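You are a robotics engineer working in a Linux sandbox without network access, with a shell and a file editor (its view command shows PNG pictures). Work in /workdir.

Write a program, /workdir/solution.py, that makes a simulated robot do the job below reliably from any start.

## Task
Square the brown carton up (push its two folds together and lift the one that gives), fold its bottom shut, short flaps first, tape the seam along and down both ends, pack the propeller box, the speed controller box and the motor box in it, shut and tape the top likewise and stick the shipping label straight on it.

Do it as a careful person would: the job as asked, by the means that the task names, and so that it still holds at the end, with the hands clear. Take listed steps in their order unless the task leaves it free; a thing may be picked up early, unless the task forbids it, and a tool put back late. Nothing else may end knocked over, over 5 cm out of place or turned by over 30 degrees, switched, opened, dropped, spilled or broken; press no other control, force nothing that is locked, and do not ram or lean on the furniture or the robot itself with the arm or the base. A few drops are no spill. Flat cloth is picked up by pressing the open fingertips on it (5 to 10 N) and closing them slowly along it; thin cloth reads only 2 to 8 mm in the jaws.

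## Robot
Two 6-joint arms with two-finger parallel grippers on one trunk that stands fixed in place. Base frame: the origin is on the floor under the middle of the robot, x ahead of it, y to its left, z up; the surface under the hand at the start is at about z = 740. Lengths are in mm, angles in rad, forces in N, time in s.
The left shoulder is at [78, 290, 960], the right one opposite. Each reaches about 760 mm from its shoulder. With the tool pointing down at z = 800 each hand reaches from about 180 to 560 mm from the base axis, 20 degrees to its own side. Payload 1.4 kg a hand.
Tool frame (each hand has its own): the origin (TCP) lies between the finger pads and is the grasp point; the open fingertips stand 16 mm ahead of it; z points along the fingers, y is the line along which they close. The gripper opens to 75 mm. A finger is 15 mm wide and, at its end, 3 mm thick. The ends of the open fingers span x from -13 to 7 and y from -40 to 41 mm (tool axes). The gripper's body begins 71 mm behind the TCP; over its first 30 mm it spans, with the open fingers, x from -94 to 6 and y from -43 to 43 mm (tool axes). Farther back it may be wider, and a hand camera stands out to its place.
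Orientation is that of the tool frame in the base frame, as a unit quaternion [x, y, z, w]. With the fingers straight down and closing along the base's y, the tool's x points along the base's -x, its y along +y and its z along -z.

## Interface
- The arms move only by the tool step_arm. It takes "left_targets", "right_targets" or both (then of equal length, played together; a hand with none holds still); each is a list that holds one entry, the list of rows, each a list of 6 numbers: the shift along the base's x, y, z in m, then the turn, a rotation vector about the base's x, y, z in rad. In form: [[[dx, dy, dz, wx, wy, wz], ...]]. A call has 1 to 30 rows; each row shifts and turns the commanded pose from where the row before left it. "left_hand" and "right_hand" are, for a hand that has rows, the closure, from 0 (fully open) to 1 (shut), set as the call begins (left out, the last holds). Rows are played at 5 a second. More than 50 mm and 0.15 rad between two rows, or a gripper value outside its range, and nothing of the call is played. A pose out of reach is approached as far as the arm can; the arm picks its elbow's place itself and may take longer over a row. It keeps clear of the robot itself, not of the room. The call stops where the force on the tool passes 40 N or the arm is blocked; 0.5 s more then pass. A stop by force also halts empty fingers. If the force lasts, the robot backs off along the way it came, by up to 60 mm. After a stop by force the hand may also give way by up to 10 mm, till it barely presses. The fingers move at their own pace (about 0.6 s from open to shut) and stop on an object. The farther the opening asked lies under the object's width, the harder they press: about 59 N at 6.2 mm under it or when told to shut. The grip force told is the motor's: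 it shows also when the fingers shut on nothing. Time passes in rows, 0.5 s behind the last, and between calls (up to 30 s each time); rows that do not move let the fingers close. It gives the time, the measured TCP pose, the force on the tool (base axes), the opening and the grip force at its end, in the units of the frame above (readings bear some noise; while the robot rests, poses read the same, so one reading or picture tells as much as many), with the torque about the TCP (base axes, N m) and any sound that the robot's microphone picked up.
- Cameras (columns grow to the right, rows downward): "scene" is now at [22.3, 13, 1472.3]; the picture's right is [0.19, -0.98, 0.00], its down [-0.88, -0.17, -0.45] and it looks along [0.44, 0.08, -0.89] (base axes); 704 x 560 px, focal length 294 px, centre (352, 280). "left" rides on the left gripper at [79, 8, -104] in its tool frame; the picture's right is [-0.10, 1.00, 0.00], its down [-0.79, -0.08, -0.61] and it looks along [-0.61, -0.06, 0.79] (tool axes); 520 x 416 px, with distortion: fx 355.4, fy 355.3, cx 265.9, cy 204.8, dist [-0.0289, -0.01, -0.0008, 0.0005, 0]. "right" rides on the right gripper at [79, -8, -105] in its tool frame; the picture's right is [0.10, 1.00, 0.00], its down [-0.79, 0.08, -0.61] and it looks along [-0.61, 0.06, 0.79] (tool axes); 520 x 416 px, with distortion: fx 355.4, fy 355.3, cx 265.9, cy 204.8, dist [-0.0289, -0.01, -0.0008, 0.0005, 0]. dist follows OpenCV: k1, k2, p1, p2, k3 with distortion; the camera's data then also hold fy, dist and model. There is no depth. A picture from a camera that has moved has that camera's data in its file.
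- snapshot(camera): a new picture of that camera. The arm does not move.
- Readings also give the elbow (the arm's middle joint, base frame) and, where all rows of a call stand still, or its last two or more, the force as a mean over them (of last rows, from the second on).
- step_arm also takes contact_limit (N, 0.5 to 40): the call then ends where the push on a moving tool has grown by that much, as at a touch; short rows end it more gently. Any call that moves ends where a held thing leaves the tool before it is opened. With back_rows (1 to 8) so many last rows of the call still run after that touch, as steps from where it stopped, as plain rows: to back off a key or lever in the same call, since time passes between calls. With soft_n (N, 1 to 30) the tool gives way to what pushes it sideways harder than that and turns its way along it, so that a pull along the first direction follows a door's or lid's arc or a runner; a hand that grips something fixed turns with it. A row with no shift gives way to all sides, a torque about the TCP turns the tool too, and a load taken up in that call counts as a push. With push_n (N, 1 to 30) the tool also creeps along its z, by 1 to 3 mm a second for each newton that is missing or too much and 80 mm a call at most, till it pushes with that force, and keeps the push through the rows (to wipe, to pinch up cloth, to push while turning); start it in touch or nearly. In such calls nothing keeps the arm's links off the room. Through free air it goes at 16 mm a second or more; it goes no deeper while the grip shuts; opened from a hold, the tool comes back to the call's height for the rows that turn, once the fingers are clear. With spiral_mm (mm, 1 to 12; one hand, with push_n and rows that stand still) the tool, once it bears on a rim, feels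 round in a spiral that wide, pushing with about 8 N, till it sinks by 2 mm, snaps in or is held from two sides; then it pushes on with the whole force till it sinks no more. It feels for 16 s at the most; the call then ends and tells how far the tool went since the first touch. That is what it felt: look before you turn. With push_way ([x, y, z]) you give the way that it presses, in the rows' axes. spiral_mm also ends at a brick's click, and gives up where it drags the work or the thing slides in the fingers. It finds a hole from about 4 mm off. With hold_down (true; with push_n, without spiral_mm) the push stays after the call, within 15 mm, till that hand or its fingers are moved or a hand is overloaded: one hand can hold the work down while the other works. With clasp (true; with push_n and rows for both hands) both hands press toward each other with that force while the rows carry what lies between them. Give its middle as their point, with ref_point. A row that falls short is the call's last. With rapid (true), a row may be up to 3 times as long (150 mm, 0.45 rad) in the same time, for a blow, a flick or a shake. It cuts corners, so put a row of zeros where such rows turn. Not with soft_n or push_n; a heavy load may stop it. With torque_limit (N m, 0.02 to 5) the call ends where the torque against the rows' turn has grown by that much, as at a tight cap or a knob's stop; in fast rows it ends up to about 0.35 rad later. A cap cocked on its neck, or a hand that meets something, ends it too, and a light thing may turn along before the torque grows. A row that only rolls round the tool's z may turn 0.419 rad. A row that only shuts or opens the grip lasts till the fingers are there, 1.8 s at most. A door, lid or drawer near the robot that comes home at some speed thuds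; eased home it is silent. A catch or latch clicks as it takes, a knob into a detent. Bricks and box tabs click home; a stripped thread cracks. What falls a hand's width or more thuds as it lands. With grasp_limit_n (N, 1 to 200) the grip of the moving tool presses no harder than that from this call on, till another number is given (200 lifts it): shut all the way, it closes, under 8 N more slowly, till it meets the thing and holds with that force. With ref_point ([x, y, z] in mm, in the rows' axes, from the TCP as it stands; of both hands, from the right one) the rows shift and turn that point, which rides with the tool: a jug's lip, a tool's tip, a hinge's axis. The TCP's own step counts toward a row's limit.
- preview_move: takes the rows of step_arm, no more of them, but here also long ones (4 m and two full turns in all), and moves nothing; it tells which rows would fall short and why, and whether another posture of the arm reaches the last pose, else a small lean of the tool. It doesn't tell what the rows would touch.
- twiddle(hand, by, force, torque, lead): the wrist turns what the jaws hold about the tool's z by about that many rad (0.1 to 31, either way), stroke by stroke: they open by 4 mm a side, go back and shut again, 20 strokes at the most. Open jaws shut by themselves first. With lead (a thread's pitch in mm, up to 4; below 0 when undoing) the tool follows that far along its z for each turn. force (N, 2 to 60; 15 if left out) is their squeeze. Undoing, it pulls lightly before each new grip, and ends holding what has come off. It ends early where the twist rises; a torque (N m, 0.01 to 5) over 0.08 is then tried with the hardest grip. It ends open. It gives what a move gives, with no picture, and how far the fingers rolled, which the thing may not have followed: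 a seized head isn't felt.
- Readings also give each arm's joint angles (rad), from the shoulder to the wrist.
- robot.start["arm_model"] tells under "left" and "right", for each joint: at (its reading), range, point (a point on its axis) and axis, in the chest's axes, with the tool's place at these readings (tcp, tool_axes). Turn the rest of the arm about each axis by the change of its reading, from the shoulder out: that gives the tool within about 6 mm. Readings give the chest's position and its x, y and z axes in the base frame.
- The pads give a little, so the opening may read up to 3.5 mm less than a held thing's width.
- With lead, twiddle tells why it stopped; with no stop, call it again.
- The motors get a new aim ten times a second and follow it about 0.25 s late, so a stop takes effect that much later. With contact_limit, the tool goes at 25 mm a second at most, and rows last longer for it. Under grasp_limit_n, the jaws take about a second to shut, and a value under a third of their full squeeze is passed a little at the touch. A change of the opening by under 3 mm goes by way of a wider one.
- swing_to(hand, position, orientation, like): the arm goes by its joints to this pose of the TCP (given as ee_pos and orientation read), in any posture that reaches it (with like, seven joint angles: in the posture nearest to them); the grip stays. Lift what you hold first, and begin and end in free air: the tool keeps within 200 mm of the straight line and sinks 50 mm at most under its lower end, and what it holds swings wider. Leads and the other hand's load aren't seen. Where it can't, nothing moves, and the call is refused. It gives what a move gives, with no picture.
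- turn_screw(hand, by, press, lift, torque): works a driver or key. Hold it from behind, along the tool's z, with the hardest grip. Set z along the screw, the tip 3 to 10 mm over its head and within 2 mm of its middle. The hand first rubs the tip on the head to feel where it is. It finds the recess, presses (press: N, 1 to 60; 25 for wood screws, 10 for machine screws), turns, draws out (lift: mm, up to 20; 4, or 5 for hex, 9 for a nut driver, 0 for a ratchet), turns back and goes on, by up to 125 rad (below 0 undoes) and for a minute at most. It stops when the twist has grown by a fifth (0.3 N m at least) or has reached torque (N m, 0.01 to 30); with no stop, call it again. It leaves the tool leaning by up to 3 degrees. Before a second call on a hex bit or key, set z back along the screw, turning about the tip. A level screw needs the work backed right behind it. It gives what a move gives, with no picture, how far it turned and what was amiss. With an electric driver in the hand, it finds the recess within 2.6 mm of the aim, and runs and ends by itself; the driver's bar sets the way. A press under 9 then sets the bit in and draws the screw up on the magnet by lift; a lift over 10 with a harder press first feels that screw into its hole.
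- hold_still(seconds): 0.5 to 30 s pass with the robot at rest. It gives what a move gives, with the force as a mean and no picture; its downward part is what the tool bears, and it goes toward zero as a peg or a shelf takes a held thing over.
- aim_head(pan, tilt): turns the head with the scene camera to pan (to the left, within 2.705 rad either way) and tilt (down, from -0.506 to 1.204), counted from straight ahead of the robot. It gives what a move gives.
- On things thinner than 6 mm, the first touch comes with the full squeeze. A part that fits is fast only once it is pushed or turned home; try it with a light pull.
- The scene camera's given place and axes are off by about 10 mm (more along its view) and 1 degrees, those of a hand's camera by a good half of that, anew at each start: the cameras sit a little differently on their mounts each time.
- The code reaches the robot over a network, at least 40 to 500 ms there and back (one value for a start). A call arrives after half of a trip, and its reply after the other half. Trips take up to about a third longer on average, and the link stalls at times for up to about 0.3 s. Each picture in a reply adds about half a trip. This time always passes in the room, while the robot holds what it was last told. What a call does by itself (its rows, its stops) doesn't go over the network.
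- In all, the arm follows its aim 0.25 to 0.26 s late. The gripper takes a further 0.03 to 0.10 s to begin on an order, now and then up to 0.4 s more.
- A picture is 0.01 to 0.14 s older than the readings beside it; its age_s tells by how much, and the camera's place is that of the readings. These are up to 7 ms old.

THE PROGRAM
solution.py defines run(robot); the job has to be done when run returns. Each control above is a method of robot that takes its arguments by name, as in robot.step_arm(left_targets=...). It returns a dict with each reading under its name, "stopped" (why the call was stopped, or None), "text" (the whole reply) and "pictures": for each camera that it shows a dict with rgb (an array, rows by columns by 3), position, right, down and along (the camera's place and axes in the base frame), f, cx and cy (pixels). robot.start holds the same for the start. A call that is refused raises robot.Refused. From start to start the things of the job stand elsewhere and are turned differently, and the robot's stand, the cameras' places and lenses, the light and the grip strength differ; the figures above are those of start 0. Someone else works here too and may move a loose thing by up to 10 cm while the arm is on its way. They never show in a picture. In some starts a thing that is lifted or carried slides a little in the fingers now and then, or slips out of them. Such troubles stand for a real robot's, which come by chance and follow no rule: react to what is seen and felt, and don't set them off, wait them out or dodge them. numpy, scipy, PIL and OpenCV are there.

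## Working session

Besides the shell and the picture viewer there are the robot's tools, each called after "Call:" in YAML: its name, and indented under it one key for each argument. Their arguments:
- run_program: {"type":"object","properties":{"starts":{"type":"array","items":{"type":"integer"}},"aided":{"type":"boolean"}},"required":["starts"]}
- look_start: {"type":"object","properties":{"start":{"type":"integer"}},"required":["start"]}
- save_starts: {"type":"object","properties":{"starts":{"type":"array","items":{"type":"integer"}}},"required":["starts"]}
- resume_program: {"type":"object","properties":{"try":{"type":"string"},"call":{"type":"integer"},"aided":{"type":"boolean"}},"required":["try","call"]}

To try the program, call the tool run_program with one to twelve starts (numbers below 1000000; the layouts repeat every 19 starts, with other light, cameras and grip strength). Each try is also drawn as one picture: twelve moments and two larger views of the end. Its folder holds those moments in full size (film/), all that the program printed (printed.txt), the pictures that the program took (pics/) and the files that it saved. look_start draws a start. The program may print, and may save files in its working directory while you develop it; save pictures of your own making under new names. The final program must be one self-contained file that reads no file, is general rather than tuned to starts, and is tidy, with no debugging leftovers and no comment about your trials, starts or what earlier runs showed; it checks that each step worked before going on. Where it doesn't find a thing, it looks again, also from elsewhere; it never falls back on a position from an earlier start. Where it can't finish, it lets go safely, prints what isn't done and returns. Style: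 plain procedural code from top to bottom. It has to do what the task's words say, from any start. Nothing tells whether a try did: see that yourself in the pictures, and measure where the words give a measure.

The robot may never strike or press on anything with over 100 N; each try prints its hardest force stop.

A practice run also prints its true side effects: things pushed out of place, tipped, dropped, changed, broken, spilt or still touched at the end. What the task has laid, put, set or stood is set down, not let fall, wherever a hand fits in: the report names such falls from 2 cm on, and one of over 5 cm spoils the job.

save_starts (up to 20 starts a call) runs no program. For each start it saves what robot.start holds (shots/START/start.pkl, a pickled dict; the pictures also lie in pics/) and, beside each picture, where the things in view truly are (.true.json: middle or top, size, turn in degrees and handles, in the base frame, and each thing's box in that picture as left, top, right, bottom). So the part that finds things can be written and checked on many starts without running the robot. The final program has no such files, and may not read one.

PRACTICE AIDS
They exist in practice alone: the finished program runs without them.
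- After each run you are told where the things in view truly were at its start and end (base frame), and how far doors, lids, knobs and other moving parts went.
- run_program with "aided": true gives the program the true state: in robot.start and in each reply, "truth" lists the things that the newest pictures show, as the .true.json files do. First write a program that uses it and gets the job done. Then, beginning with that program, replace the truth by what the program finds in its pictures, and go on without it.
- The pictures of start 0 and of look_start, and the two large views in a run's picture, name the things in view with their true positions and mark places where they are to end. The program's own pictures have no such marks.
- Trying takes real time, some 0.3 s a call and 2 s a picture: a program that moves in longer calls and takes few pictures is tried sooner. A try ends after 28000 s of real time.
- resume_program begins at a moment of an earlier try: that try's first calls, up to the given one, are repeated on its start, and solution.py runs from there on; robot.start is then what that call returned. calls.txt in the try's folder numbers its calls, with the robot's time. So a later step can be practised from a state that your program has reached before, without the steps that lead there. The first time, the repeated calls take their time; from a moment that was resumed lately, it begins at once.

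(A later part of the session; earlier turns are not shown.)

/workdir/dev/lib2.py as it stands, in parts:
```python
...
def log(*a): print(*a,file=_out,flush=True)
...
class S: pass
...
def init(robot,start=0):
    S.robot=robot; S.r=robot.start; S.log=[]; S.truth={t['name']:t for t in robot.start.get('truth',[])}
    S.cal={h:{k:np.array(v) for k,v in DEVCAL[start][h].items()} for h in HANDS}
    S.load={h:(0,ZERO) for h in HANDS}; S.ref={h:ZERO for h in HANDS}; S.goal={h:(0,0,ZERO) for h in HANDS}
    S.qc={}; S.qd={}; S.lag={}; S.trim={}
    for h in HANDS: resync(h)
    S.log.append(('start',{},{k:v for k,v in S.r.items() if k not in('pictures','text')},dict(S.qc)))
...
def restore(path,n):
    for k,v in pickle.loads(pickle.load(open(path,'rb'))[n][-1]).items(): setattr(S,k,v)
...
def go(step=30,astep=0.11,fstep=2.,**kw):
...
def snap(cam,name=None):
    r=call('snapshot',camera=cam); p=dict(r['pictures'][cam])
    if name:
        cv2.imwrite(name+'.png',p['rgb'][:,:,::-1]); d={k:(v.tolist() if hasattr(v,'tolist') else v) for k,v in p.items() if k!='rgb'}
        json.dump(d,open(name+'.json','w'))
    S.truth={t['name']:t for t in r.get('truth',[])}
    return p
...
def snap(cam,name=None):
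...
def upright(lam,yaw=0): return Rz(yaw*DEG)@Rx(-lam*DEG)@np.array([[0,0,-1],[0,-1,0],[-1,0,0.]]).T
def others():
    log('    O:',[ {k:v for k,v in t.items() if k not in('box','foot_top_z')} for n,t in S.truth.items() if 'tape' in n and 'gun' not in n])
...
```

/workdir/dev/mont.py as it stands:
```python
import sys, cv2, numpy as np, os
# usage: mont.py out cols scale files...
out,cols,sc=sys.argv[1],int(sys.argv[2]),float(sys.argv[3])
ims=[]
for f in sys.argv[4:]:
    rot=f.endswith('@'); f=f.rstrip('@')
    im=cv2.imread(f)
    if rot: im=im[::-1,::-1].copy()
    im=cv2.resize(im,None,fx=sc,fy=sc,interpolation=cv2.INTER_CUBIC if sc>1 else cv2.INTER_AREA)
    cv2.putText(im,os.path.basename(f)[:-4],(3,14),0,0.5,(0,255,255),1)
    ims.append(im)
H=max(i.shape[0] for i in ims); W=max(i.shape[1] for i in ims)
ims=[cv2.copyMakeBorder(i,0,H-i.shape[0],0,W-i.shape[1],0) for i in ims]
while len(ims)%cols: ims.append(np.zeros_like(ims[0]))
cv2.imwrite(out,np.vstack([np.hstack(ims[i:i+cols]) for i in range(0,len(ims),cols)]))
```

View /tmp/a.png

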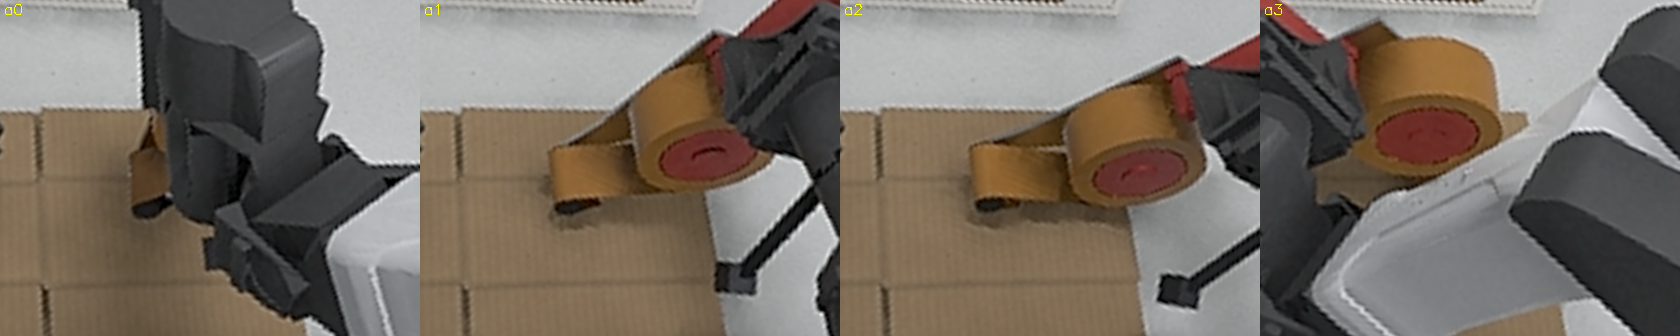

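```bash
cd /workdir; ls; ls dev; ls runs; cat dev/lib2.py
```

```text
__pycache__
dev
pics
runs
shots
solution.py
start0
cal1.py
cal2.py
cal3.py
crop.py
devcal.py
dry.py
e1.py
e2.py
e3.py
e4.py
e5.py
e6.py
e7.py
e8.py
e9.py
edge.py
kin.py
last.sh
lib0.py
lib1.py
lib2.py
mk.sh
mont.py
viz.py
zoom.py
002_start0
003_start0
004_start0
005_start0
006_start0
006_start1
006_start5
007_start0
007_start1
008_start0
009_start0
010_start0
011_start0
012_start0
013_start0
014_start0
015_start0
016_start0
import cv2, pickle, json
np.set_printoptions(precision=1,suppress=True,linewidth=200)
HANDS=('left','right')
_out=open('out.txt','w')
def log(*a): print(*a,file=_out,flush=True)
KP=np.array([80,80,80,10,10,10.]); DRAG=np.array([.2,1.0,.9,1.0,.9,.9])*DEG
TIP=np.array([-3,0,16.]); ZERO=np.zeros(3); G=np.array([0,0,-9.81])
class S: pass
def rv(R): return Rot.from_matrix(R).as_rotvec()
def rm(w): return Rot.from_rotvec(w).as_matrix()
def frame(z,x=None,y=None):
    z=np.array(z,float); z/=np.linalg.norm(z)
    if x is not None:
        x=np.array(x,float); x-=z*(x@z); x/=np.linalg.norm(x); return np.c_[x,np.cross(z,x),z]
    y=np.array(y,float); y-=z*(y@z); y/=np.linalg.norm(y); return np.c_[np.cross(y,z),y,z]
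def torque(h,q,point,F):
    p,R,pts,ax=chain(h,q); return (np.cross(p+R@point-pts,F)*ax).sum(1)/1000
def grav(h,q):
    p,R,pts,ax=chain(h,q); t=np.zeros(6)
    for m,c,n in [(1.24,(pts[1]+pts[2])/2,2),(0.85,(pts[2]+pts[3])/2,3),(0.46,(pts[3]+pts[4])/2,4),(0.35,pts[4],5),(0.75,pts[4]+70*R[:,2],6)]:
        t[:n]+=(np.cross(c-pts[:n],m*G)*ax[:n]).sum(1)/1000
    return t
def truefk(h,q,F=ZERO):
    m=S.cal[h]; mass,com=S.load[h]
    t=grav(h,q)+torque(h,q,com,mass*G)-torque(h,q,S.ref[h],F)
    p,R=fk(h,q+m['off']+m['flex']*t); Rb=rm(m['base'][3:]); b=np.array([60,-300*SIDE[h],960])
    return Rb@(p-b)+b+m['base'][:3],Rb@R
def solve(h,p,R,F=ZERO):
    p=p-R@S.ref[h]; pa,Ra=p,R
    for _ in range(3):
        q,mg=ik(h,pa,Ra); pt,Rt=truefk(h,q,F); pa=pa+p-pt; Ra=R@Rt.T@Ra
    return ik(h,pa,Ra)
def joints(h): return q6(S.r[h+'_joint angles'])
def where(h):
    p,R=truefk(h,joints(h),S.goal[h][2]); return p+R@S.ref[h],R
def init(robot,start=0):
    S.robot=robot; S.r=robot.start; S.log=[]; S.truth={t['name']:t for t in robot.start.get('truth',[])}
    S.cal={h:{k:np.array(v) for k,v in DEVCAL[start][h].items()} for h in HANDS}
    S.load={h:(0,ZERO) for h in HANDS}; S.ref={h:ZERO for h in HANDS}; S.goal={h:(0,0,ZERO) for h in HANDS}
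    S.qc={}; S.qd={}; S.lag={}; S.trim={}
    for h in HANDS: resync(h)
    S.log.append(('start',{},{k:v for k,v in S.r.items() if k not in('pictures','text')},dict(S.qc)))
def save(): 
    st={k:getattr(S,k) for k in ('load','ref','goal','qc','qd','lag','trim','Rg','mem') if hasattr(S,k)}
    S.log[-1]=S.log[-1]+(pickle.dumps(st),)
def restore(path,n):
    for k,v in pickle.loads(pickle.load(open(path,'rb'))[n][-1]).items(): setattr(S,k,v)
def resync(h):
    S.qc[h]=joints(h); S.qd[h]=joints(h); S.lag[h]=np.zeros(6); S.trim[h]=np.zeros(6); S.goal[h]=(0,0,ZERO); S.goal[h]=(*where(h),ZERO)
def ref(h,point):
    p,R,F=S.goal[h]; S.goal[h]=(p+R@(point-S.ref[h]),R,F); S.ref[h]=np.array(point,float)
def call(name,**kw):
    r=getattr(S.robot,name)(**kw)
    if 'left_ee_pos' in r: S.r=r
    S.log.append((name,kw,{k:v for k,v in r.items() if k!='pictures'},dict(S.qc))); save()
    pickle.dump(S.log,open('log.pkl','wb'))
    return r
def felt(h):
    q=joints(h); mass,com=S.load[h]; t=KP*(S.qc[h]-q-DRAG*S.lag[h])+torque(h,q,com,mass*G)
    A=np.array([torque(h,q,S.ref[h],e) for e in np.eye(3)]).T; w=1/np.array([.3,1.2,1.2,.2,.2,.2])
    return np.linalg.lstsq(A*w[:,None],t*w,rcond=None)[0]
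def show(h,tag=''):
    p,R=where(h); pg,Rg,F=S.goal[h]
    log('%3d %5.0f'%(len(S.log)-1,S.r['time']),tag,h[0],pg.round(0),'e',p-pg,rv(R@Rg.T)/DEG,'push',felt(h),'w%.0f'%S.r[h+'_width'],(S.r['stopped'] or '')[:90])
def command(h,q,F):
    S.lag[h]=np.clip(S.lag[h]+(q-S.qd[h])/(.25*DEG),-1,1); S.qd[h]=q; mass,com=S.load[h]
    return q+DRAG*S.lag[h]+S.trim[h]+(torque(h,q,S.ref[h],F)-torque(h,q,com,mass*G))/KP
def play(paths,tag='',quiet=False,still=1,**kw):
    n=max(len(v) for v in paths.values())+still
    cmds={h:[S.qc[h]]+[command(h,*v[min(i,len(v)-1)]) for i in range(n)] for h,v in paths.items()}
    seq={h:[c[0]] for h,c in cmds.items()}
    for i in range(n):
        m=1
        for h,c in cmds.items():
            a,b=fk(h,c[i]),fk(h,c[i+1]); m=max(m,int(np.ceil(max(np.linalg.norm(a[0]-b[0])/46,np.linalg.norm(rv(a[1]@b[1].T))/.14))))
        for h,c in cmds.items(): seq[h]+=[c[i]+(c[i+1]-c[i])*(k+1)/m for k in range(m)]
    n=len(seq[h])-1
    for i in range(0,n,30):
        a={}
        for h,c in seq.items():
            c=[np.clip(q,LO+.01,HI-.01) for q in c[i:i+31]]; P=[fk(h,q) for q in c]; S.qc[h]=c[-1]
            a[h+'_targets']=[[[float(x) for x in np.r_[(p1-p0)/1000,rv(R1@R0.T)]] for (p0,R0),(p1,R1) in zip(P,P[1:])]]
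        r=call('step_arm',**a,**kw)
        if r['stopped']:
            for h in paths: show(h,tag); resync(h)
            save(); return r['stopped']
    if not quiet:
        for h in paths: show(h,tag)
def full(h,g,cur):
    return (cur[0] if g[0] is None else np.array(g[0],float),cur[1] if len(g)<2 or g[1] is None else g[1],np.array(g[2],float) if len(g)>2 else ZERO)
def go(step=30,astep=0.11,fstep=2.,**kw):
    goals={h:kw.pop(h) for h in HANDS if h in kw}; goals={h:(g if isinstance(g,list) else [g]) for h,g in goals.items()}
    paths={h:[] for h in goals}; worst={h:(9,0) for h in goals}
    for k in range(max(len(g) for g in goals.values())):
        nxt={h:full(h,g[min(k,len(g)-1)],S.goal[h]) for h,g in goals.items()}
        n=int(max(1,*[np.ceil(max(np.linalg.norm(nxt[h][0]-S.goal[h][0])/step,np.linalg.norm(rv(nxt[h][1]@S.goal[h][1].T))/astep,np.linalg.norm(nxt[h][2]-S.goal[h][2])/fstep)) for h in goals]))
        for h in goals:
            (p0,R0,F0),(p1,R1,F1)=S.goal[h],nxt[h]; w=rv(R1@R0.T)
            for t in np.arange(1,n+1)/n:
                F=F0+(F1-F0)*t; q,mg=solve(h,p0+(p1-p0)*t,rm(w*t)@R0,F); paths[h].append((q,F))
                if mg<worst[h][0]: worst[h]=(mg,q)
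            S.goal[h]=nxt[h]
    for h,(mg,q) in worst.items():
        if mg<0: log('   !! unreachable',h,round(mg,2),q/DEG)
    return play(paths,**kw)
def jgo(step=40,astep=0.13,**kw):
    goals={h:kw.pop(h) for h in HANDS if h in kw}; paths={}
    for h,g in goals.items():
        S.goal[h]=g=full(h,g,S.goal[h]); q0=S.qd[h]; q1,mg=solve(h,*g)
        if mg<0: log('   !! unreachable',h,round(mg,2),q1/DEG)
        P=[fk(h,q0+(q1-q0)*t) for t in np.linspace(0,1,9)]
        n=int(1+8*max(max(np.linalg.norm(a[0]-b[0])/step,np.linalg.norm(rv(a[1]@b[1].T))/astep) for a,b in zip(P,P[1:])))
        paths[h]=[(q0+(q1-q0)*(i+1)/n,g[2]) for i in range(n)]
    return play(paths,**kw)
def grip(h,c,n=4,**kw): return play({h:[(S.qd[h],S.goal[h][2])]},still=n,tag='grip',**{h+'_hand':c},**kw)
def snap(cam,name=None):
    r=call('snapshot',camera=cam); p=dict(r['pictures'][cam])
    if name:
        cv2.imwrite(name+'.png',p['rgb'][:,:,::-1]); d={k:(v.tolist() if hasattr(v,'tolist') else v) for k,v in p.items() if k!='rgb'}
        json.dump(d,open(name+'.json','w'))
    S.truth={t['name']:t for t in r.get('truth',[])}
    return p
def tr(*keys):
    out=[]
    for n,t in S.truth.items():
        if any(k in n+'$' for k in keys):
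            n=n.replace('brown carton ','').replace(' flap','')
            out.append('%s=%s'%(n,t['now']) if 'now' in t else '%s %s y%s t%s'%(n,t.get('centre',t.get('top')),t.get('yaw'),t.get('tilt')))
    log('    T:','; '.join(sorted(out)))
CAMP={'left':np.array([79,8,-104.]),'right':np.array([79,-8,-105.])}
def truecam(h,c):
    """correct a hand picture's pose with the calibration"""
    p0,R0=fk(h,joints(h)); p1,R1=truefk(h,joints(h),S.goal[h][2]); m=S.cal[h]['cam']; c=dict(c)
    c['position']=p1+R1@(R0.T@(np.array(c['position'])-p0)+m[:3])
    for k in ('right','down','along'): c[k]=R1@rm(m[3:])@R0.T@np.array(c[k])
    return c
def snap(cam,name=None):
    r=call('snapshot',camera=cam); p=dict(r['pictures'][cam])
    if cam in HANDS: p=truecam(cam,p)
    else:
        m=np.array(DEVCAL[0]['scene']); p['position']=np.array(p['position'])+m[:3]
        for k in ('right','down','along'): p[k]=rm(m[3:])@np.array(p[k])
    if name:
        cv2.imwrite(name+'.png',p['rgb'][:,:,::-1]); d={k:(v.tolist() if hasattr(v,'tolist') else v) for k,v in p.items() if k!='rgb'}
        json.dump(d,open(name+'.json','w'))
    S.truth={t['name']:t for t in r.get('truth',[])}
    return p
def aimcam(h,target,look,dist,x):
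    """tool pose whose camera looks along look at target from dist; x: rough direction of the tool's x"""
    a=np.array([-0.61,-0.06*-SIDE[h],0.79]); R=frame(look,x=x)@frame(a,x=[1,0,0]).T
    return np.array(target,float)-dist*np.array(look)/np.linalg.norm(look)-R@CAMP[h]+R@S.ref[h],R
def aimcam(h,target,look,dist):
    a=np.array([-0.61,0.06*SIDE[h],0.79]); best=(-9,); look=np.array(look)/np.linalg.norm(look)
    for r in np.arange(0,360,10)*DEG:
        R=frame(look,x=[.01,.02,1])@Rz(r)@frame(a,x=[1,0,0]).T; p=np.array(target,float)-dist*look-R@CAMP[h]
        m=min(ik(h,p,R)[1],.35)-.02*np.abs(ik(h,p,R)[0]-S.qd[h]).sum()
        if m>best[0]: best=(m,p+R@S.ref[h],R)
    return best[1:]
ROLLER=np.array([143,-50,0.]); HANDLE=np.array([-38,-16.5,0.])
def gunpose():
    t=S.truth['red tape gun']; return np.array(t['centre'],float),Rz(t['yaw']*DEG)
def upright(lam,yaw=0): return Rz(yaw*DEG)@Rx(-lam*DEG)@np.array([[0,0,-1],[0,-1,0],[-1,0,0.]]).T
def others():
    log('    O:',[ {k:v for k,v in t.items() if k not in('box','foot_top_z')} for n,t in S.truth.items() if 'tape' in n and 'gun' not in n])
def park_gun():
    R=Rz(10*DEG)@DOWN
    jgo(right=([340,-466,860],R),right_hand=.3)
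    go(right=([340,-466,785],),step=12); grip('right',1)
    go(right=[([340,-466,805],),([290,-640,805],Rz(40*DEG)@DOWN),([290,-640,783],)],step=20); grip('right',.3)
    go(right=([290,-640,880],),still=3); snap('right'); 
def take_gun(kap=10,mass=.35):
    c,G0=gunpose(); R=G0@Ry(-kap*DEG)@Rz(np.pi)@DOWN; p=c+G0@HANDLE; ref('right',ZERO)
    jgo(right=(p+[0,0,110],R),right_hand=.4)
    go(right=(p+[0,0,2],),step=12,still=3); snap('right','grasp0'); grip('right',1); snap('right','grasp1'); c,G0=gunpose()
    p,R=where('right'); S.Rg=G0.T@R; ref('right',R.T@(c+G0@ROLLER-p)); S.load['right']=(mass,R.T@(c+G0@[20,0,0]-p))
    log('gun in hand',S.ref['right'],rv(S.Rg@(Ry(-kap*DEG)@Rz(np.pi)@DOWN).T)/DEG)
    go(right=(S.goal['right'][0]+[0,0,110],),step=20,still=3)
def guncheck():
    t=S.truth.get('red tape gun'); p,R=where('right'); Gm=R@S.Rg.T
    if t: log('    gun true-est',np.array(t['centre'])-(p-Gm@ROLLER))
```

```bash
cd /workdir; cat dev/kin.py; cat dev/e9.py; cat runs/016_start0/out.txt; ls runs/016_start0 runs/016_start0/pics runs/016_start0/film
```

```text
import numpy as np
from scipy.spatial.transform import Rotation as Rot
DEG=np.pi/180
def Rx(a): c,s=np.cos(a),np.sin(a); return np.array([[1,0,0],[0,c,-s],[0,s,c]])
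def Ry(a): c,s=np.cos(a),np.sin(a); return np.array([[c,0,s],[0,1,0],[-s,0,c]])
def Rz(a): c,s=np.cos(a),np.sin(a); return np.array([[c,-s,0],[s,c,0],[0,0,1]])
DOWN=np.diag([-1.,1.,-1.])
SIDE={'left':-1,'right':1}
UPPER,FORE,BEND,WRIST=264.0,252.2,0.2402,74.0
TOOL=np.array([44.0,0,166.3])
LO=np.array([-2.58309,-1.53589,0.03491,-1.53589,0.03491,-2.05949])
HI=np.array([3.01942,2.05949,3.05433,1.53589,3.10669,2.05949])
def chain(h,q):
    s=SIDE[h]; Y=Rz(s*q[0]); b=np.array([60.,-300.*s,960.])
    d=lambda a: Y@np.array([np.sin(a),0,np.cos(a)])
    p2=b+20*Y[:,0]; p3=p2+UPPER*d(q[1]); p4=p3+FORE*d(q[1]+q[2]-BEND)
    R4=Y@Ry(q[1]+q[2]+q[3]); p5=p4+WRIST*R4[:,2]
    R=R4@Rx(s*(q[4]-np.pi/2))@Rz(s*q[5])
    pts=np.array([b,p2,p3,p4,p5,p5]); ax=np.array([[0,0,s],Y[:,1],Y[:,1],Y[:,1],s*R4[:,0],s*R[:,2]])
    return p5+R@TOOL,R,pts,ax
def fk(h,q): return chain(h,q)[:2]
def jac(h,q):
    p,R,pts,ax=chain(h,q)
    return np.vstack([np.cross(ax,p-pts).T/1000,ax.T])
def ik(h,p,R):
    s=SIDE[h]; w=np.asarray(p,float)-R@TOOL-np.array([60.,-300.*s,960.])
    psi=np.arctan2(w[1],w[0]); M=Rz(-psi)@R
    a=np.arcsin(np.clip(-M[1,2],-1,1)); th=np.arctan2(M[0,2],M[2,2]); b=np.arctan2(M[1,0],M[1,1])
    th=(th+0.6)%(2*np.pi)-0.6
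    r=np.hypot(w[0],w[1])-20-WRIST*np.sin(th); z=w[2]-WRIST*np.cos(th)
    D=np.hypot(r,z); c=(D*D-UPPER**2-FORE**2)/(2*UPPER*FORE)
    e=np.arccos(np.clip(c,-1,1))
    q2=np.arctan2(r,z)-np.arctan2(FORE*np.sin(e),UPPER+FORE*np.cos(e))
    q=np.array([s*psi,q2,e+BEND,th-q2-e-BEND,s*a+np.pi/2,s*b])
    margin=min(np.min(q-LO),np.min(HI-q),(UPPER+FORE-D)/100)
    return q,margin
def q6(q7): return np.array([q7[i] for i in (0,1,3,4,5,6)],float)
def look(n):
    snap('scene',n); others()
def run(robot):
    init(robot); restore('/workdir/runs/015_start0/log.pkl',18)
    def R(l): return upright(l)@S.Rg
    for k,(l,F,z) in enumerate(((10,16,764),(-20,12,764),(-38,10,764),(45,10,764))):
        go(right=([400,-300,800],R(l)),step=20)
        go(right=([400,-300,z],),step=8); go(right=([400,-300,z],None,[0,0,-F]),still=8)
        go(right=([400,-240,z],None,[0,0,-F]),step=6,still=3)
        go(right=([400,-240,z],))
        go(right=([400,-200,800],),step=8,still=3); look('a%d'%k)
        if k==1: log(S.r['text'])
  1    52  r [ 400. -300.  800.] e [-10.4   0.4 -12.2] [ 0.3  2.2 -0.3] push [-4.3  0.3  5.7] w22 
  2    54  r [ 400. -300.  764.] e [-2.7  0.2 -3. ] [ 0.5  0.6 -0.6] push [-3.1  0.3  3.6] w22 
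  3    57  r [ 400. -300.  764.] e [8.4 1.5 7.4] [ 0.8 -1.8 -0.6] push [ -3.6   0.4 -12.7] w22 stopped in row 9 (right hand): the arm was blocked; the commanded pose is now the measured
  4    61  r [ 400. -240.  764.] e [ 10.5 -12.3   5.2] [-1.  -1.3 -3. ] push [-7.3  1.8 -9.5] w22 stopped in row 13 (right hand): the arm was blocked; the commanded pose is now the measure
  5    62  r [ 400. -240.  764.] e [-2.4  5.8 -3.5] [1.  0.5 0.2] push [-0.6 -0.7  1.2] w22 
  6    66  r [ 400. -200.  800.] e [-13.4   1.1 -12.1] [0.3 2.6 0.2] push [ 0.  -0.6  2.8] w22 
    O: []
  8    68  r [ 400. -300.  800.] e [-13.8   2.3 -15.8] [0.5 2.7 0.2] push [ 3.1  1.4 -0.4] w22 
  9    71  r [ 400. -300.  764.] e [-3.4  9.   1. ] [1.7 0.  1.7] push [ 4.6  1.6 -5. ] w22 
 10    74  r [ 400. -300.  764.] e [-1.5  3.1 -2.6] [1.4 0.4 0.2] push [  3.1   1.8 -16. ] w22 
 11    78  r [ 400. -240.  764.] e [  7.4 -11.2   1.1] [-1.1 -1.6 -1.3] push [  7.9   4.9 -20.9] w22 
 12    80  r [ 400. -240.  764.] e [-1.2  0.3 -0.1] [ 0.1 -0.3  0.5] push [ 6.   3.1 -6.1] w22 
 13    83  r [ 400. -200.  800.] e [-12.2   1.2 -12.4] [0.1 1.9 0.5] push [ 4.   2.1 -3.4] w22 
    O: []
time: 83.3
left_ee_pos: [388.6, -33.0, 770.8]
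left_orientation: [0.484, 0.822, -0.159, 0.256]
left_ft_force: [-0.2, 1.2, 0.6]
left_mean force: [-0.1, 0.77, 0.85]
left_moment: [0.02, 0.02, 0.04]
left_width: 0.0
left_gripper_force: 40.4
left_joint angles: [0.749, 0.679, 0.0, 1.88, -0.003, 1.379, -0.258]
left_elbow: [196.1, 174.1, 1164.9]
right_ee_pos: [389.8, -293.7, 958.0]
right_orientation: [0.105, 0.752, 0.13, 0.638]
right_ft_force: [0.2, -1.7, -10.1]
right_mean force: [0.3, -1.79, -8.99]
right_moment: [-0.1, -0.14, 0.03]
right_width: 21.9
right_gripper_force: 59.3
right_joint angles: [-0.106, -0.435, 0.0, 2.95, -0.787, 1.401, 0.314]
right_elbow: [-31.1, -290.1, 1199.0]
right joints allow a turn about the tool's z of: [1.571, -2.269]
chest position: [0.1, -0.0, 959.9]
chest axes: [[1.0, 0.0, -0.0001], [0.0, 1.0, 0.0], [0.0001, 0.0, 1.0]]
head pan, tilt: [-0.499, 1.101]
stops so far: 2
 15    86  r [ 400. -300.  800.] e [ -8.2   0.7 -11.9] [0.1 1.7 0.6] push [3.  1.2 1.3] w22 
 16    88  r [ 400. -300.  764.] e [-9.9 10.  -2. ] [2.  0.9 1.8] push [ 3.6  1.5 -1.7] w22 
 17    92  r [ 400. -300.  764.] e [-9.4  7.5 -5.3] [2.1 1.6 0.8] push [  2.9   1.8 -11.1] w22 
   !! unreachable right -0.0 [-34.9  20.  167.  -88.1  49.8  30.9]
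 18    95  r [ 400. -240.  764.] e [-6.1  0.  -3.4] [0.4 0.5 0.6] push [  6.4   5.3 -14.8] w22 
   !! unreachable right -0.01 [-34.9  19.9 167.  -88.8  49.5  30.9]
 19    98  r [ 400. -240.  764.] e [-12.   10.   -2.1] [2.9 2.2 0.9] push [ 3.4  3.6 -5.3] w22 
 20   101  r [ 400. -200.  800.] e [-8.9  0.9 -9.9] [-0.1  1.4  0.9] push [ 4.   3.1 -2.2] w22 
    O: []
 22   106  r [ 400. -300.  800.] e [-10.9   0.9 -13.5] [-0.5  2.9  0.1] push [ 5.  -2.3  0.8] w22 
 23   108  r [ 400. -300.  764.] e [-8.8 -8.3  1.3] [-2.   1.1 -1.6] push [ 6.1 -2.7 -3.1] w22 
 24   111  r [ 400. -300.  764.] e [-7.1 -5.8 -1.2] [-1.9  1.3 -0.8] push [  4.5  -2.6 -12.6] w22 
 25   115  r [ 400. -240.  764.] e [-21.3 -31.    0.7] [-6.8  3.8 -3.2] push [ 3.5  0.8 -8.5] w22 
 26   117  r [ 400. -240.  764.] e [-15.8 -21.6   1.3] [-4.8  2.4 -3.1] push [5.7 0.1 0.2] w22 
 27   119  r [ 400. -200.  800.] e [ -9.8 -18.4 -22.9] [ 0.9  1.  -3. ] push [-7.4  5.2  9.1] w22 
    O: []
runs/016_start0:
a0.json
a0.png
a1.json
a1.png
a2.json
a2.png
a3.json
a3.png
calls.txt
film
film.png
log.pkl
out.txt
pics
printed.txt
solution.py

runs/016_start0/film:
00_0s.png
01_14s.png
02_26s.png
03_32s.png
04_48s.png
05_61s.png
06_74s.png
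07_84s.png
08_98s.png
09_101s.png
10_115s.png
11_120s.png

runs/016_start0/pics:
035_scene.json
035_scene.png
044_scene.json
044_scene.png
053_scene.json
053_scene.png
062_scene.json
062_scene.png
```

View /workdir/runs/016_start0/film.png

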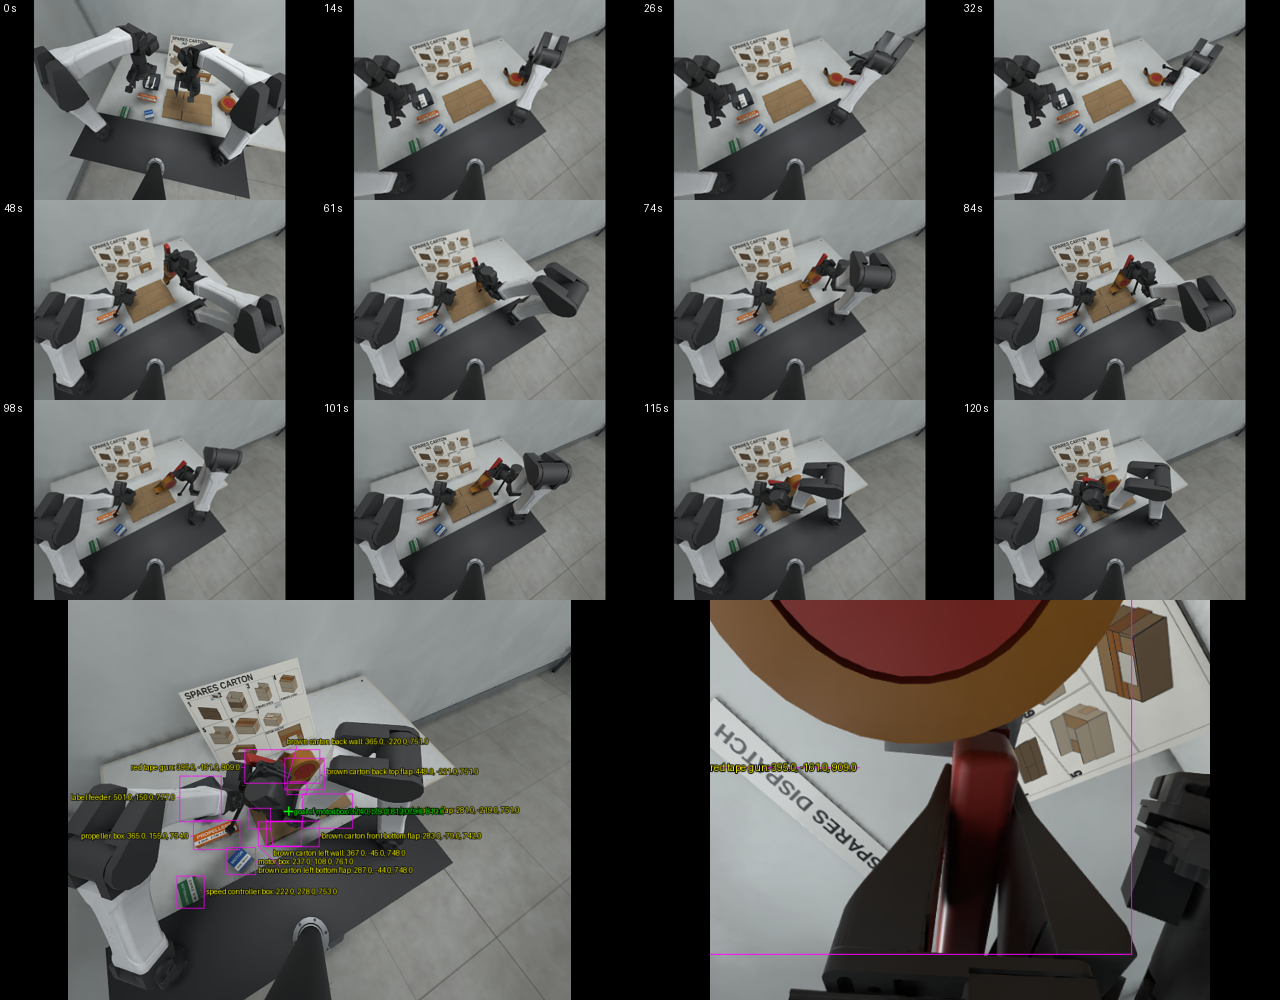

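View /workdir/start0/pics/000_scene.png

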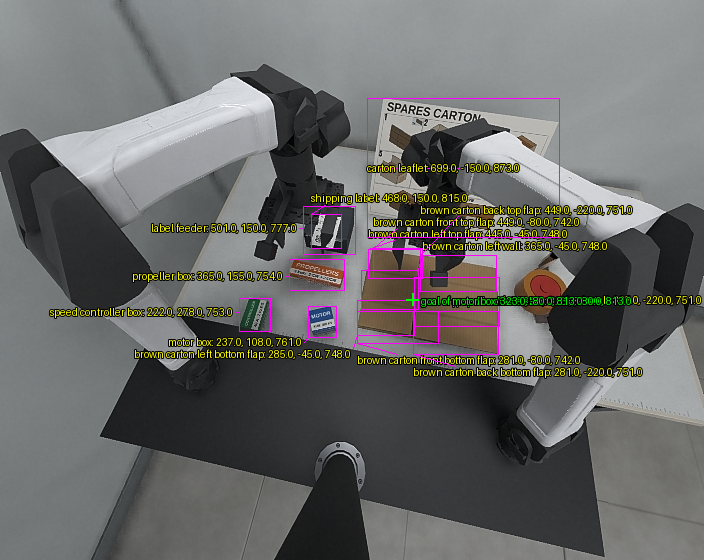

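```bash
cd /workdir; cat runs/016_start0/calls.txt | cut -c1-150; cat dev/mk.sh; cat dev/dry.py; cat runs/016_start0/printed.txt | head -30
```

```text
1 1.8 s aim_head
2 5.1 s step_arm
3 7.7 s step_arm
4 9.8 s step_arm
5 13.5 s step_arm
6 16.5 s step_arm
7 18.9 s step_arm
8 19.3 s snapshot
9 25.8 s step_arm
10 29.3 s step_arm
11 29.7 s snapshot
12 32.1 s step_arm
13 32.6 s snapshot
14 35.8 s step_arm
15 42.4 s step_arm
16 45.6 s step_arm
17 47.9 s step_arm
18 50.4 s step_arm
19 52.0 s step_arm
20 54.1 s step_arm
21 57.1 s step_arm
22 61.2 s step_arm
23 62.5 s step_arm
24 65.5 s step_arm
25 65.9 s snapshot
26 68.5 s step_arm
27 70.7 s step_arm
28 74.4 s step_arm
29 78.0 s step_arm
30 80.4 s step_arm
31 83.3 s step_arm
32 83.8 s snapshot
33 86.1 s step_arm
34 88.3 s step_arm
35 91.8 s step_arm
36 95.4 s step_arm
37 97.7 s step_arm
38 100.7 s step_arm
39 101.1 s snapshot
40 105.5 s step_arm
41 107.6 s step_arm
42 111.2 s step_arm
43 114.7 s step_arm
44 116.9 s step_arm
45 118.8 s step_arm
46 119.3 s snapshot
#!/bin/bash
# mk.sh exp.py [log.pkl n]
cd /workdir; cat dev/kin.py dev/devcal.py dev/lib2.py $1 > solution.py; python3 dev/dry.py $2 $3; date
# dry run of solution.py with an ideal arm; prints only reach problems
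import sys,pickle,os,runpy,numpy as np
sys.path.insert(0,'/workdir/dev')
from kin import *
os.makedirs('/tmp/dry',exist_ok=True); os.chdir('/tmp/dry')
st=pickle.load(open('/workdir/shots/0/start.pkl','rb'))
import json,collections
truth=json.load(open('/workdir/shots/0/pics/000_scene.true.json'))['things']+[{'name':'red tape gun','centre':[318,-595,769],'yaw':40}]
class Robot:
    Refused=Exception
    def __init__(s):
        s.start=st; s.r=dict(st); s.r['stopped']=None; s.r['truth']=truth; s.P={h:fk(h,q6(st[h+'_joint angles'])) for h in SIDE}
    def step_arm(s,**k):
        for h in SIDE:
            for row in k.get(h+'_targets',[[]])[0]:
                row=np.array(row); p,R=s.P[h]; s.P[h]=(p+row[:3]*1000,Rot.from_rotvec(row[3:]).as_matrix()@R)
                if np.linalg.norm(row[:3])>.05 or np.linalg.norm(row[3:])>.15: print('ROW TOO LONG')
            q=ik(h,*s.P[h])[0]; s.r[h+'_joint angles']=[q[0],q[1],0,*q[2:]]
        s.r['time']+=.2*max(len(k.get(h+'_targets',[[]])[0]) for h in SIDE)+1
        return dict(s.r)
    def __getattr__(s,n): return lambda **k: dict(s.r)
g=runpy.run_path('/workdir/solution.py'); r=Robot()
if len(sys.argv)>1:
    qc=pickle.loads(pickle.load(open(sys.argv[1],'rb'))[int(sys.argv[2])][-1])['qc']; r.P={h:fk(h,qc[h]) for h in SIDE}
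try: g['run'](r)
finally:
    L=open('out.txt').read().split('\n')
    for i,l in enumerate(L):
        if '!!' in l: print(l,'|',L[i+1][:60])
    print('time',r.r['time'])
```

```bash
cd /workdir; cat > dev/e10.py <<'E'
def run(robot):
    init(robot); restore('/workdir/runs/016_start0/log.pkl',28)
    def R(l): return upright(l)@S.Rg
    go(right=([400,-230,830],R(20)),step=8)
    go(right=([400,-330,880],R(10)),step=15,still=3)
    snap('scene','s0'); others(); snap('left','l0'); snap('right','r0')
E
dev/mk.sh dev/e10.py /workdir/runs/016_start0/log.pkl 28
```

```text
time 5.6000000000000005
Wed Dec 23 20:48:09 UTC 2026
```

Call:
resume_program:
  try: "016_start0"
  call: 46
  aided: true

```text
start 0: the program ran to its end; ended at 127 s after 5 calls; force stops 0; side effects: sc gun is still touched; picture: runs/017_start0/film.png
truly, at the start (base frame, mm): brown carton middle [365.0, -80.0, 742.0], turned -90.0 degrees; propeller box middle [365.0, 155.0, 754.0], turned -93.0 degrees; brown carton inside top [323.0, -80.0, 813.0], turned -90.0 degrees; speed controller box middle [222.0, 278.0, 753.0], turned 2.0 degrees; motor box middle [237.0, 108.0, 761.0], turned -65.0 degrees; shipping label middle [468.0, 150.0, 815.0], turned -90.0 degrees; brown carton left bottom flap middle [285.0, -45.0, 748.0], turned to 0.0 degrees (shut 90.0, open 0.0); brown carton left wall middle [365.0, -45.0, 748.0], turned to 2.0 degrees (shut 90.0, open 0.0); brown carton front bottom flap middle [281.0, -80.0, 742.0], turned to 0.0 degrees (shut 90.0, open 0.0); brown carton left top flap middle [445.0, -45.0, 748.0], turned to 0.0 degrees (shut 90.0, open 0.0); brown carton front top flap middle [449.0, -80.0, 742.0], turned to 0.0 degrees (shut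 90.0, open 0.0); brown carton back bottom flap middle [281.0, -220.0, 751.0], turned to 0.0 degrees (shut 90.0, open 0.0); brown carton back wall middle [365.0, -220.0, 751.0], turned to 178.0 degrees (shut 90.0, open 0.0); brown carton back top flap middle [449.0, -220.0, 751.0], turned to 0.0 degrees (shut 90.0, open 0.0); label feeder middle [501.0, 150.0, 777.0], turned -90.0 degrees; carton leaflet middle [699.0, -150.0, 873.0], turned -90.0 degrees
truly, at the end (base frame, mm): brown carton middle [367.0, -80.0, 742.0], turned -91.0 degrees; propeller box middle [365.0, 155.0, 754.0], turned -93.0 degrees; brown carton inside top [325.0, -79.0, 813.0], turned -91.0 degrees; speed controller box middle [222.0, 278.0, 753.0], turned 2.0 degrees; motor box middle [237.0, 108.0, 761.0], turned -65.0 degrees; brown carton left wall middle [368.0, -44.0, 748.0], turned to 2.0 degrees (shut 90.0, open 0.0); brown carton left top flap middle [448.0, -46.0, 748.0], turned to 0.0 degrees (shut 90.0, open 0.0); red tape gun middle [392.0, -364.0, 1006.0], turned -97.0 degrees; brown carton front top flap middle [451.0, -81.0, 742.0], turned to 0.1 degrees (shut 90.0, open 0.0); brown carton left bottom flap middle [288.0, -43.0, 748.0], turned to 0.0 degrees (shut 90.0, open 0.0); brown carton front bottom flap middle [283.0, -78.0, 742.0], turned to 0.0 degrees (shut 90.0, open 0.0); brown carton back wall middle [365.0, -219.0, 751.0], turned to 178.0 degrees (shut 90.0, open 0.0); brown carton back top flap middle [449.0, -221.0, 751.0], turned to 0.0 degrees (shut 90.0, open 0.0); label feeder middle [501.0, 150.0, 777.0], turned -90.0 degrees; brown carton back bottom flap middle [281.0, -218.0, 751.0], turned to 0.0 degrees (shut 90.0, open 0.0); carton leaflet middle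 [699.0, -150.0, 873.0], turned -90.0 degrees
truly, parts that move: brown carton left bottom flap turns from 90 (shut) to 0 (open) degrees: 0 at the start, 0 to 0 on the way, 0 at the end; brown carton left wall turns from 90 (shut) to 0 (open) degrees: 2 at the start, 2 to 2 on the way, 2 at the end; brown carton front bottom flap turns from 90 (shut) to 0 (open) degrees: 0 at the start, 0 to 0 on the way, 0 at the end; brown carton left top flap turns from 90 (shut) to 0 (open) degrees: 0 at the start, 0 to 0 on the way, 0 at the end; brown carton front top flap turns from 90 (shut) to 0 (open) degrees: 0 at the start, 0 to 0.1 on the way, 0.1 at the end; brown carton back bottom flap turns from 90 (shut) to 0 (open) degrees: 0 at the start, 0 to 0 on the way, 0 at the end; brown carton back wall turns from 90 (shut) to 0 (open) degrees: 178 at the start, 178 to 178 on the way, 178 at the end; brown carton back top flap turns from 90 (shut) to 0 (open) degrees: 0 at the start, 0 to 0 on the way, 0 at the end
```

```bash
cd /workdir; cat runs/017_start0/out.txt; python3 dev/mont.py /tmp/m.png 2 1.3 runs/017_start0/s0.png runs/017_start0/l0.png runs/017_start0/r0.png
```

```text
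  1   122  r [ 400. -230.  830.] e [-10.4 -11.5 -23.4] [0.2 2.3 0.5] push [-27.8   5.6  28.9] w22 
  2   125  r [ 400. -330.  880.] e [-13.9  -5.6 -25.5] [1.1 2.3 0.5] push [-0.1  4.8  1.4] w22 
    O: []
```

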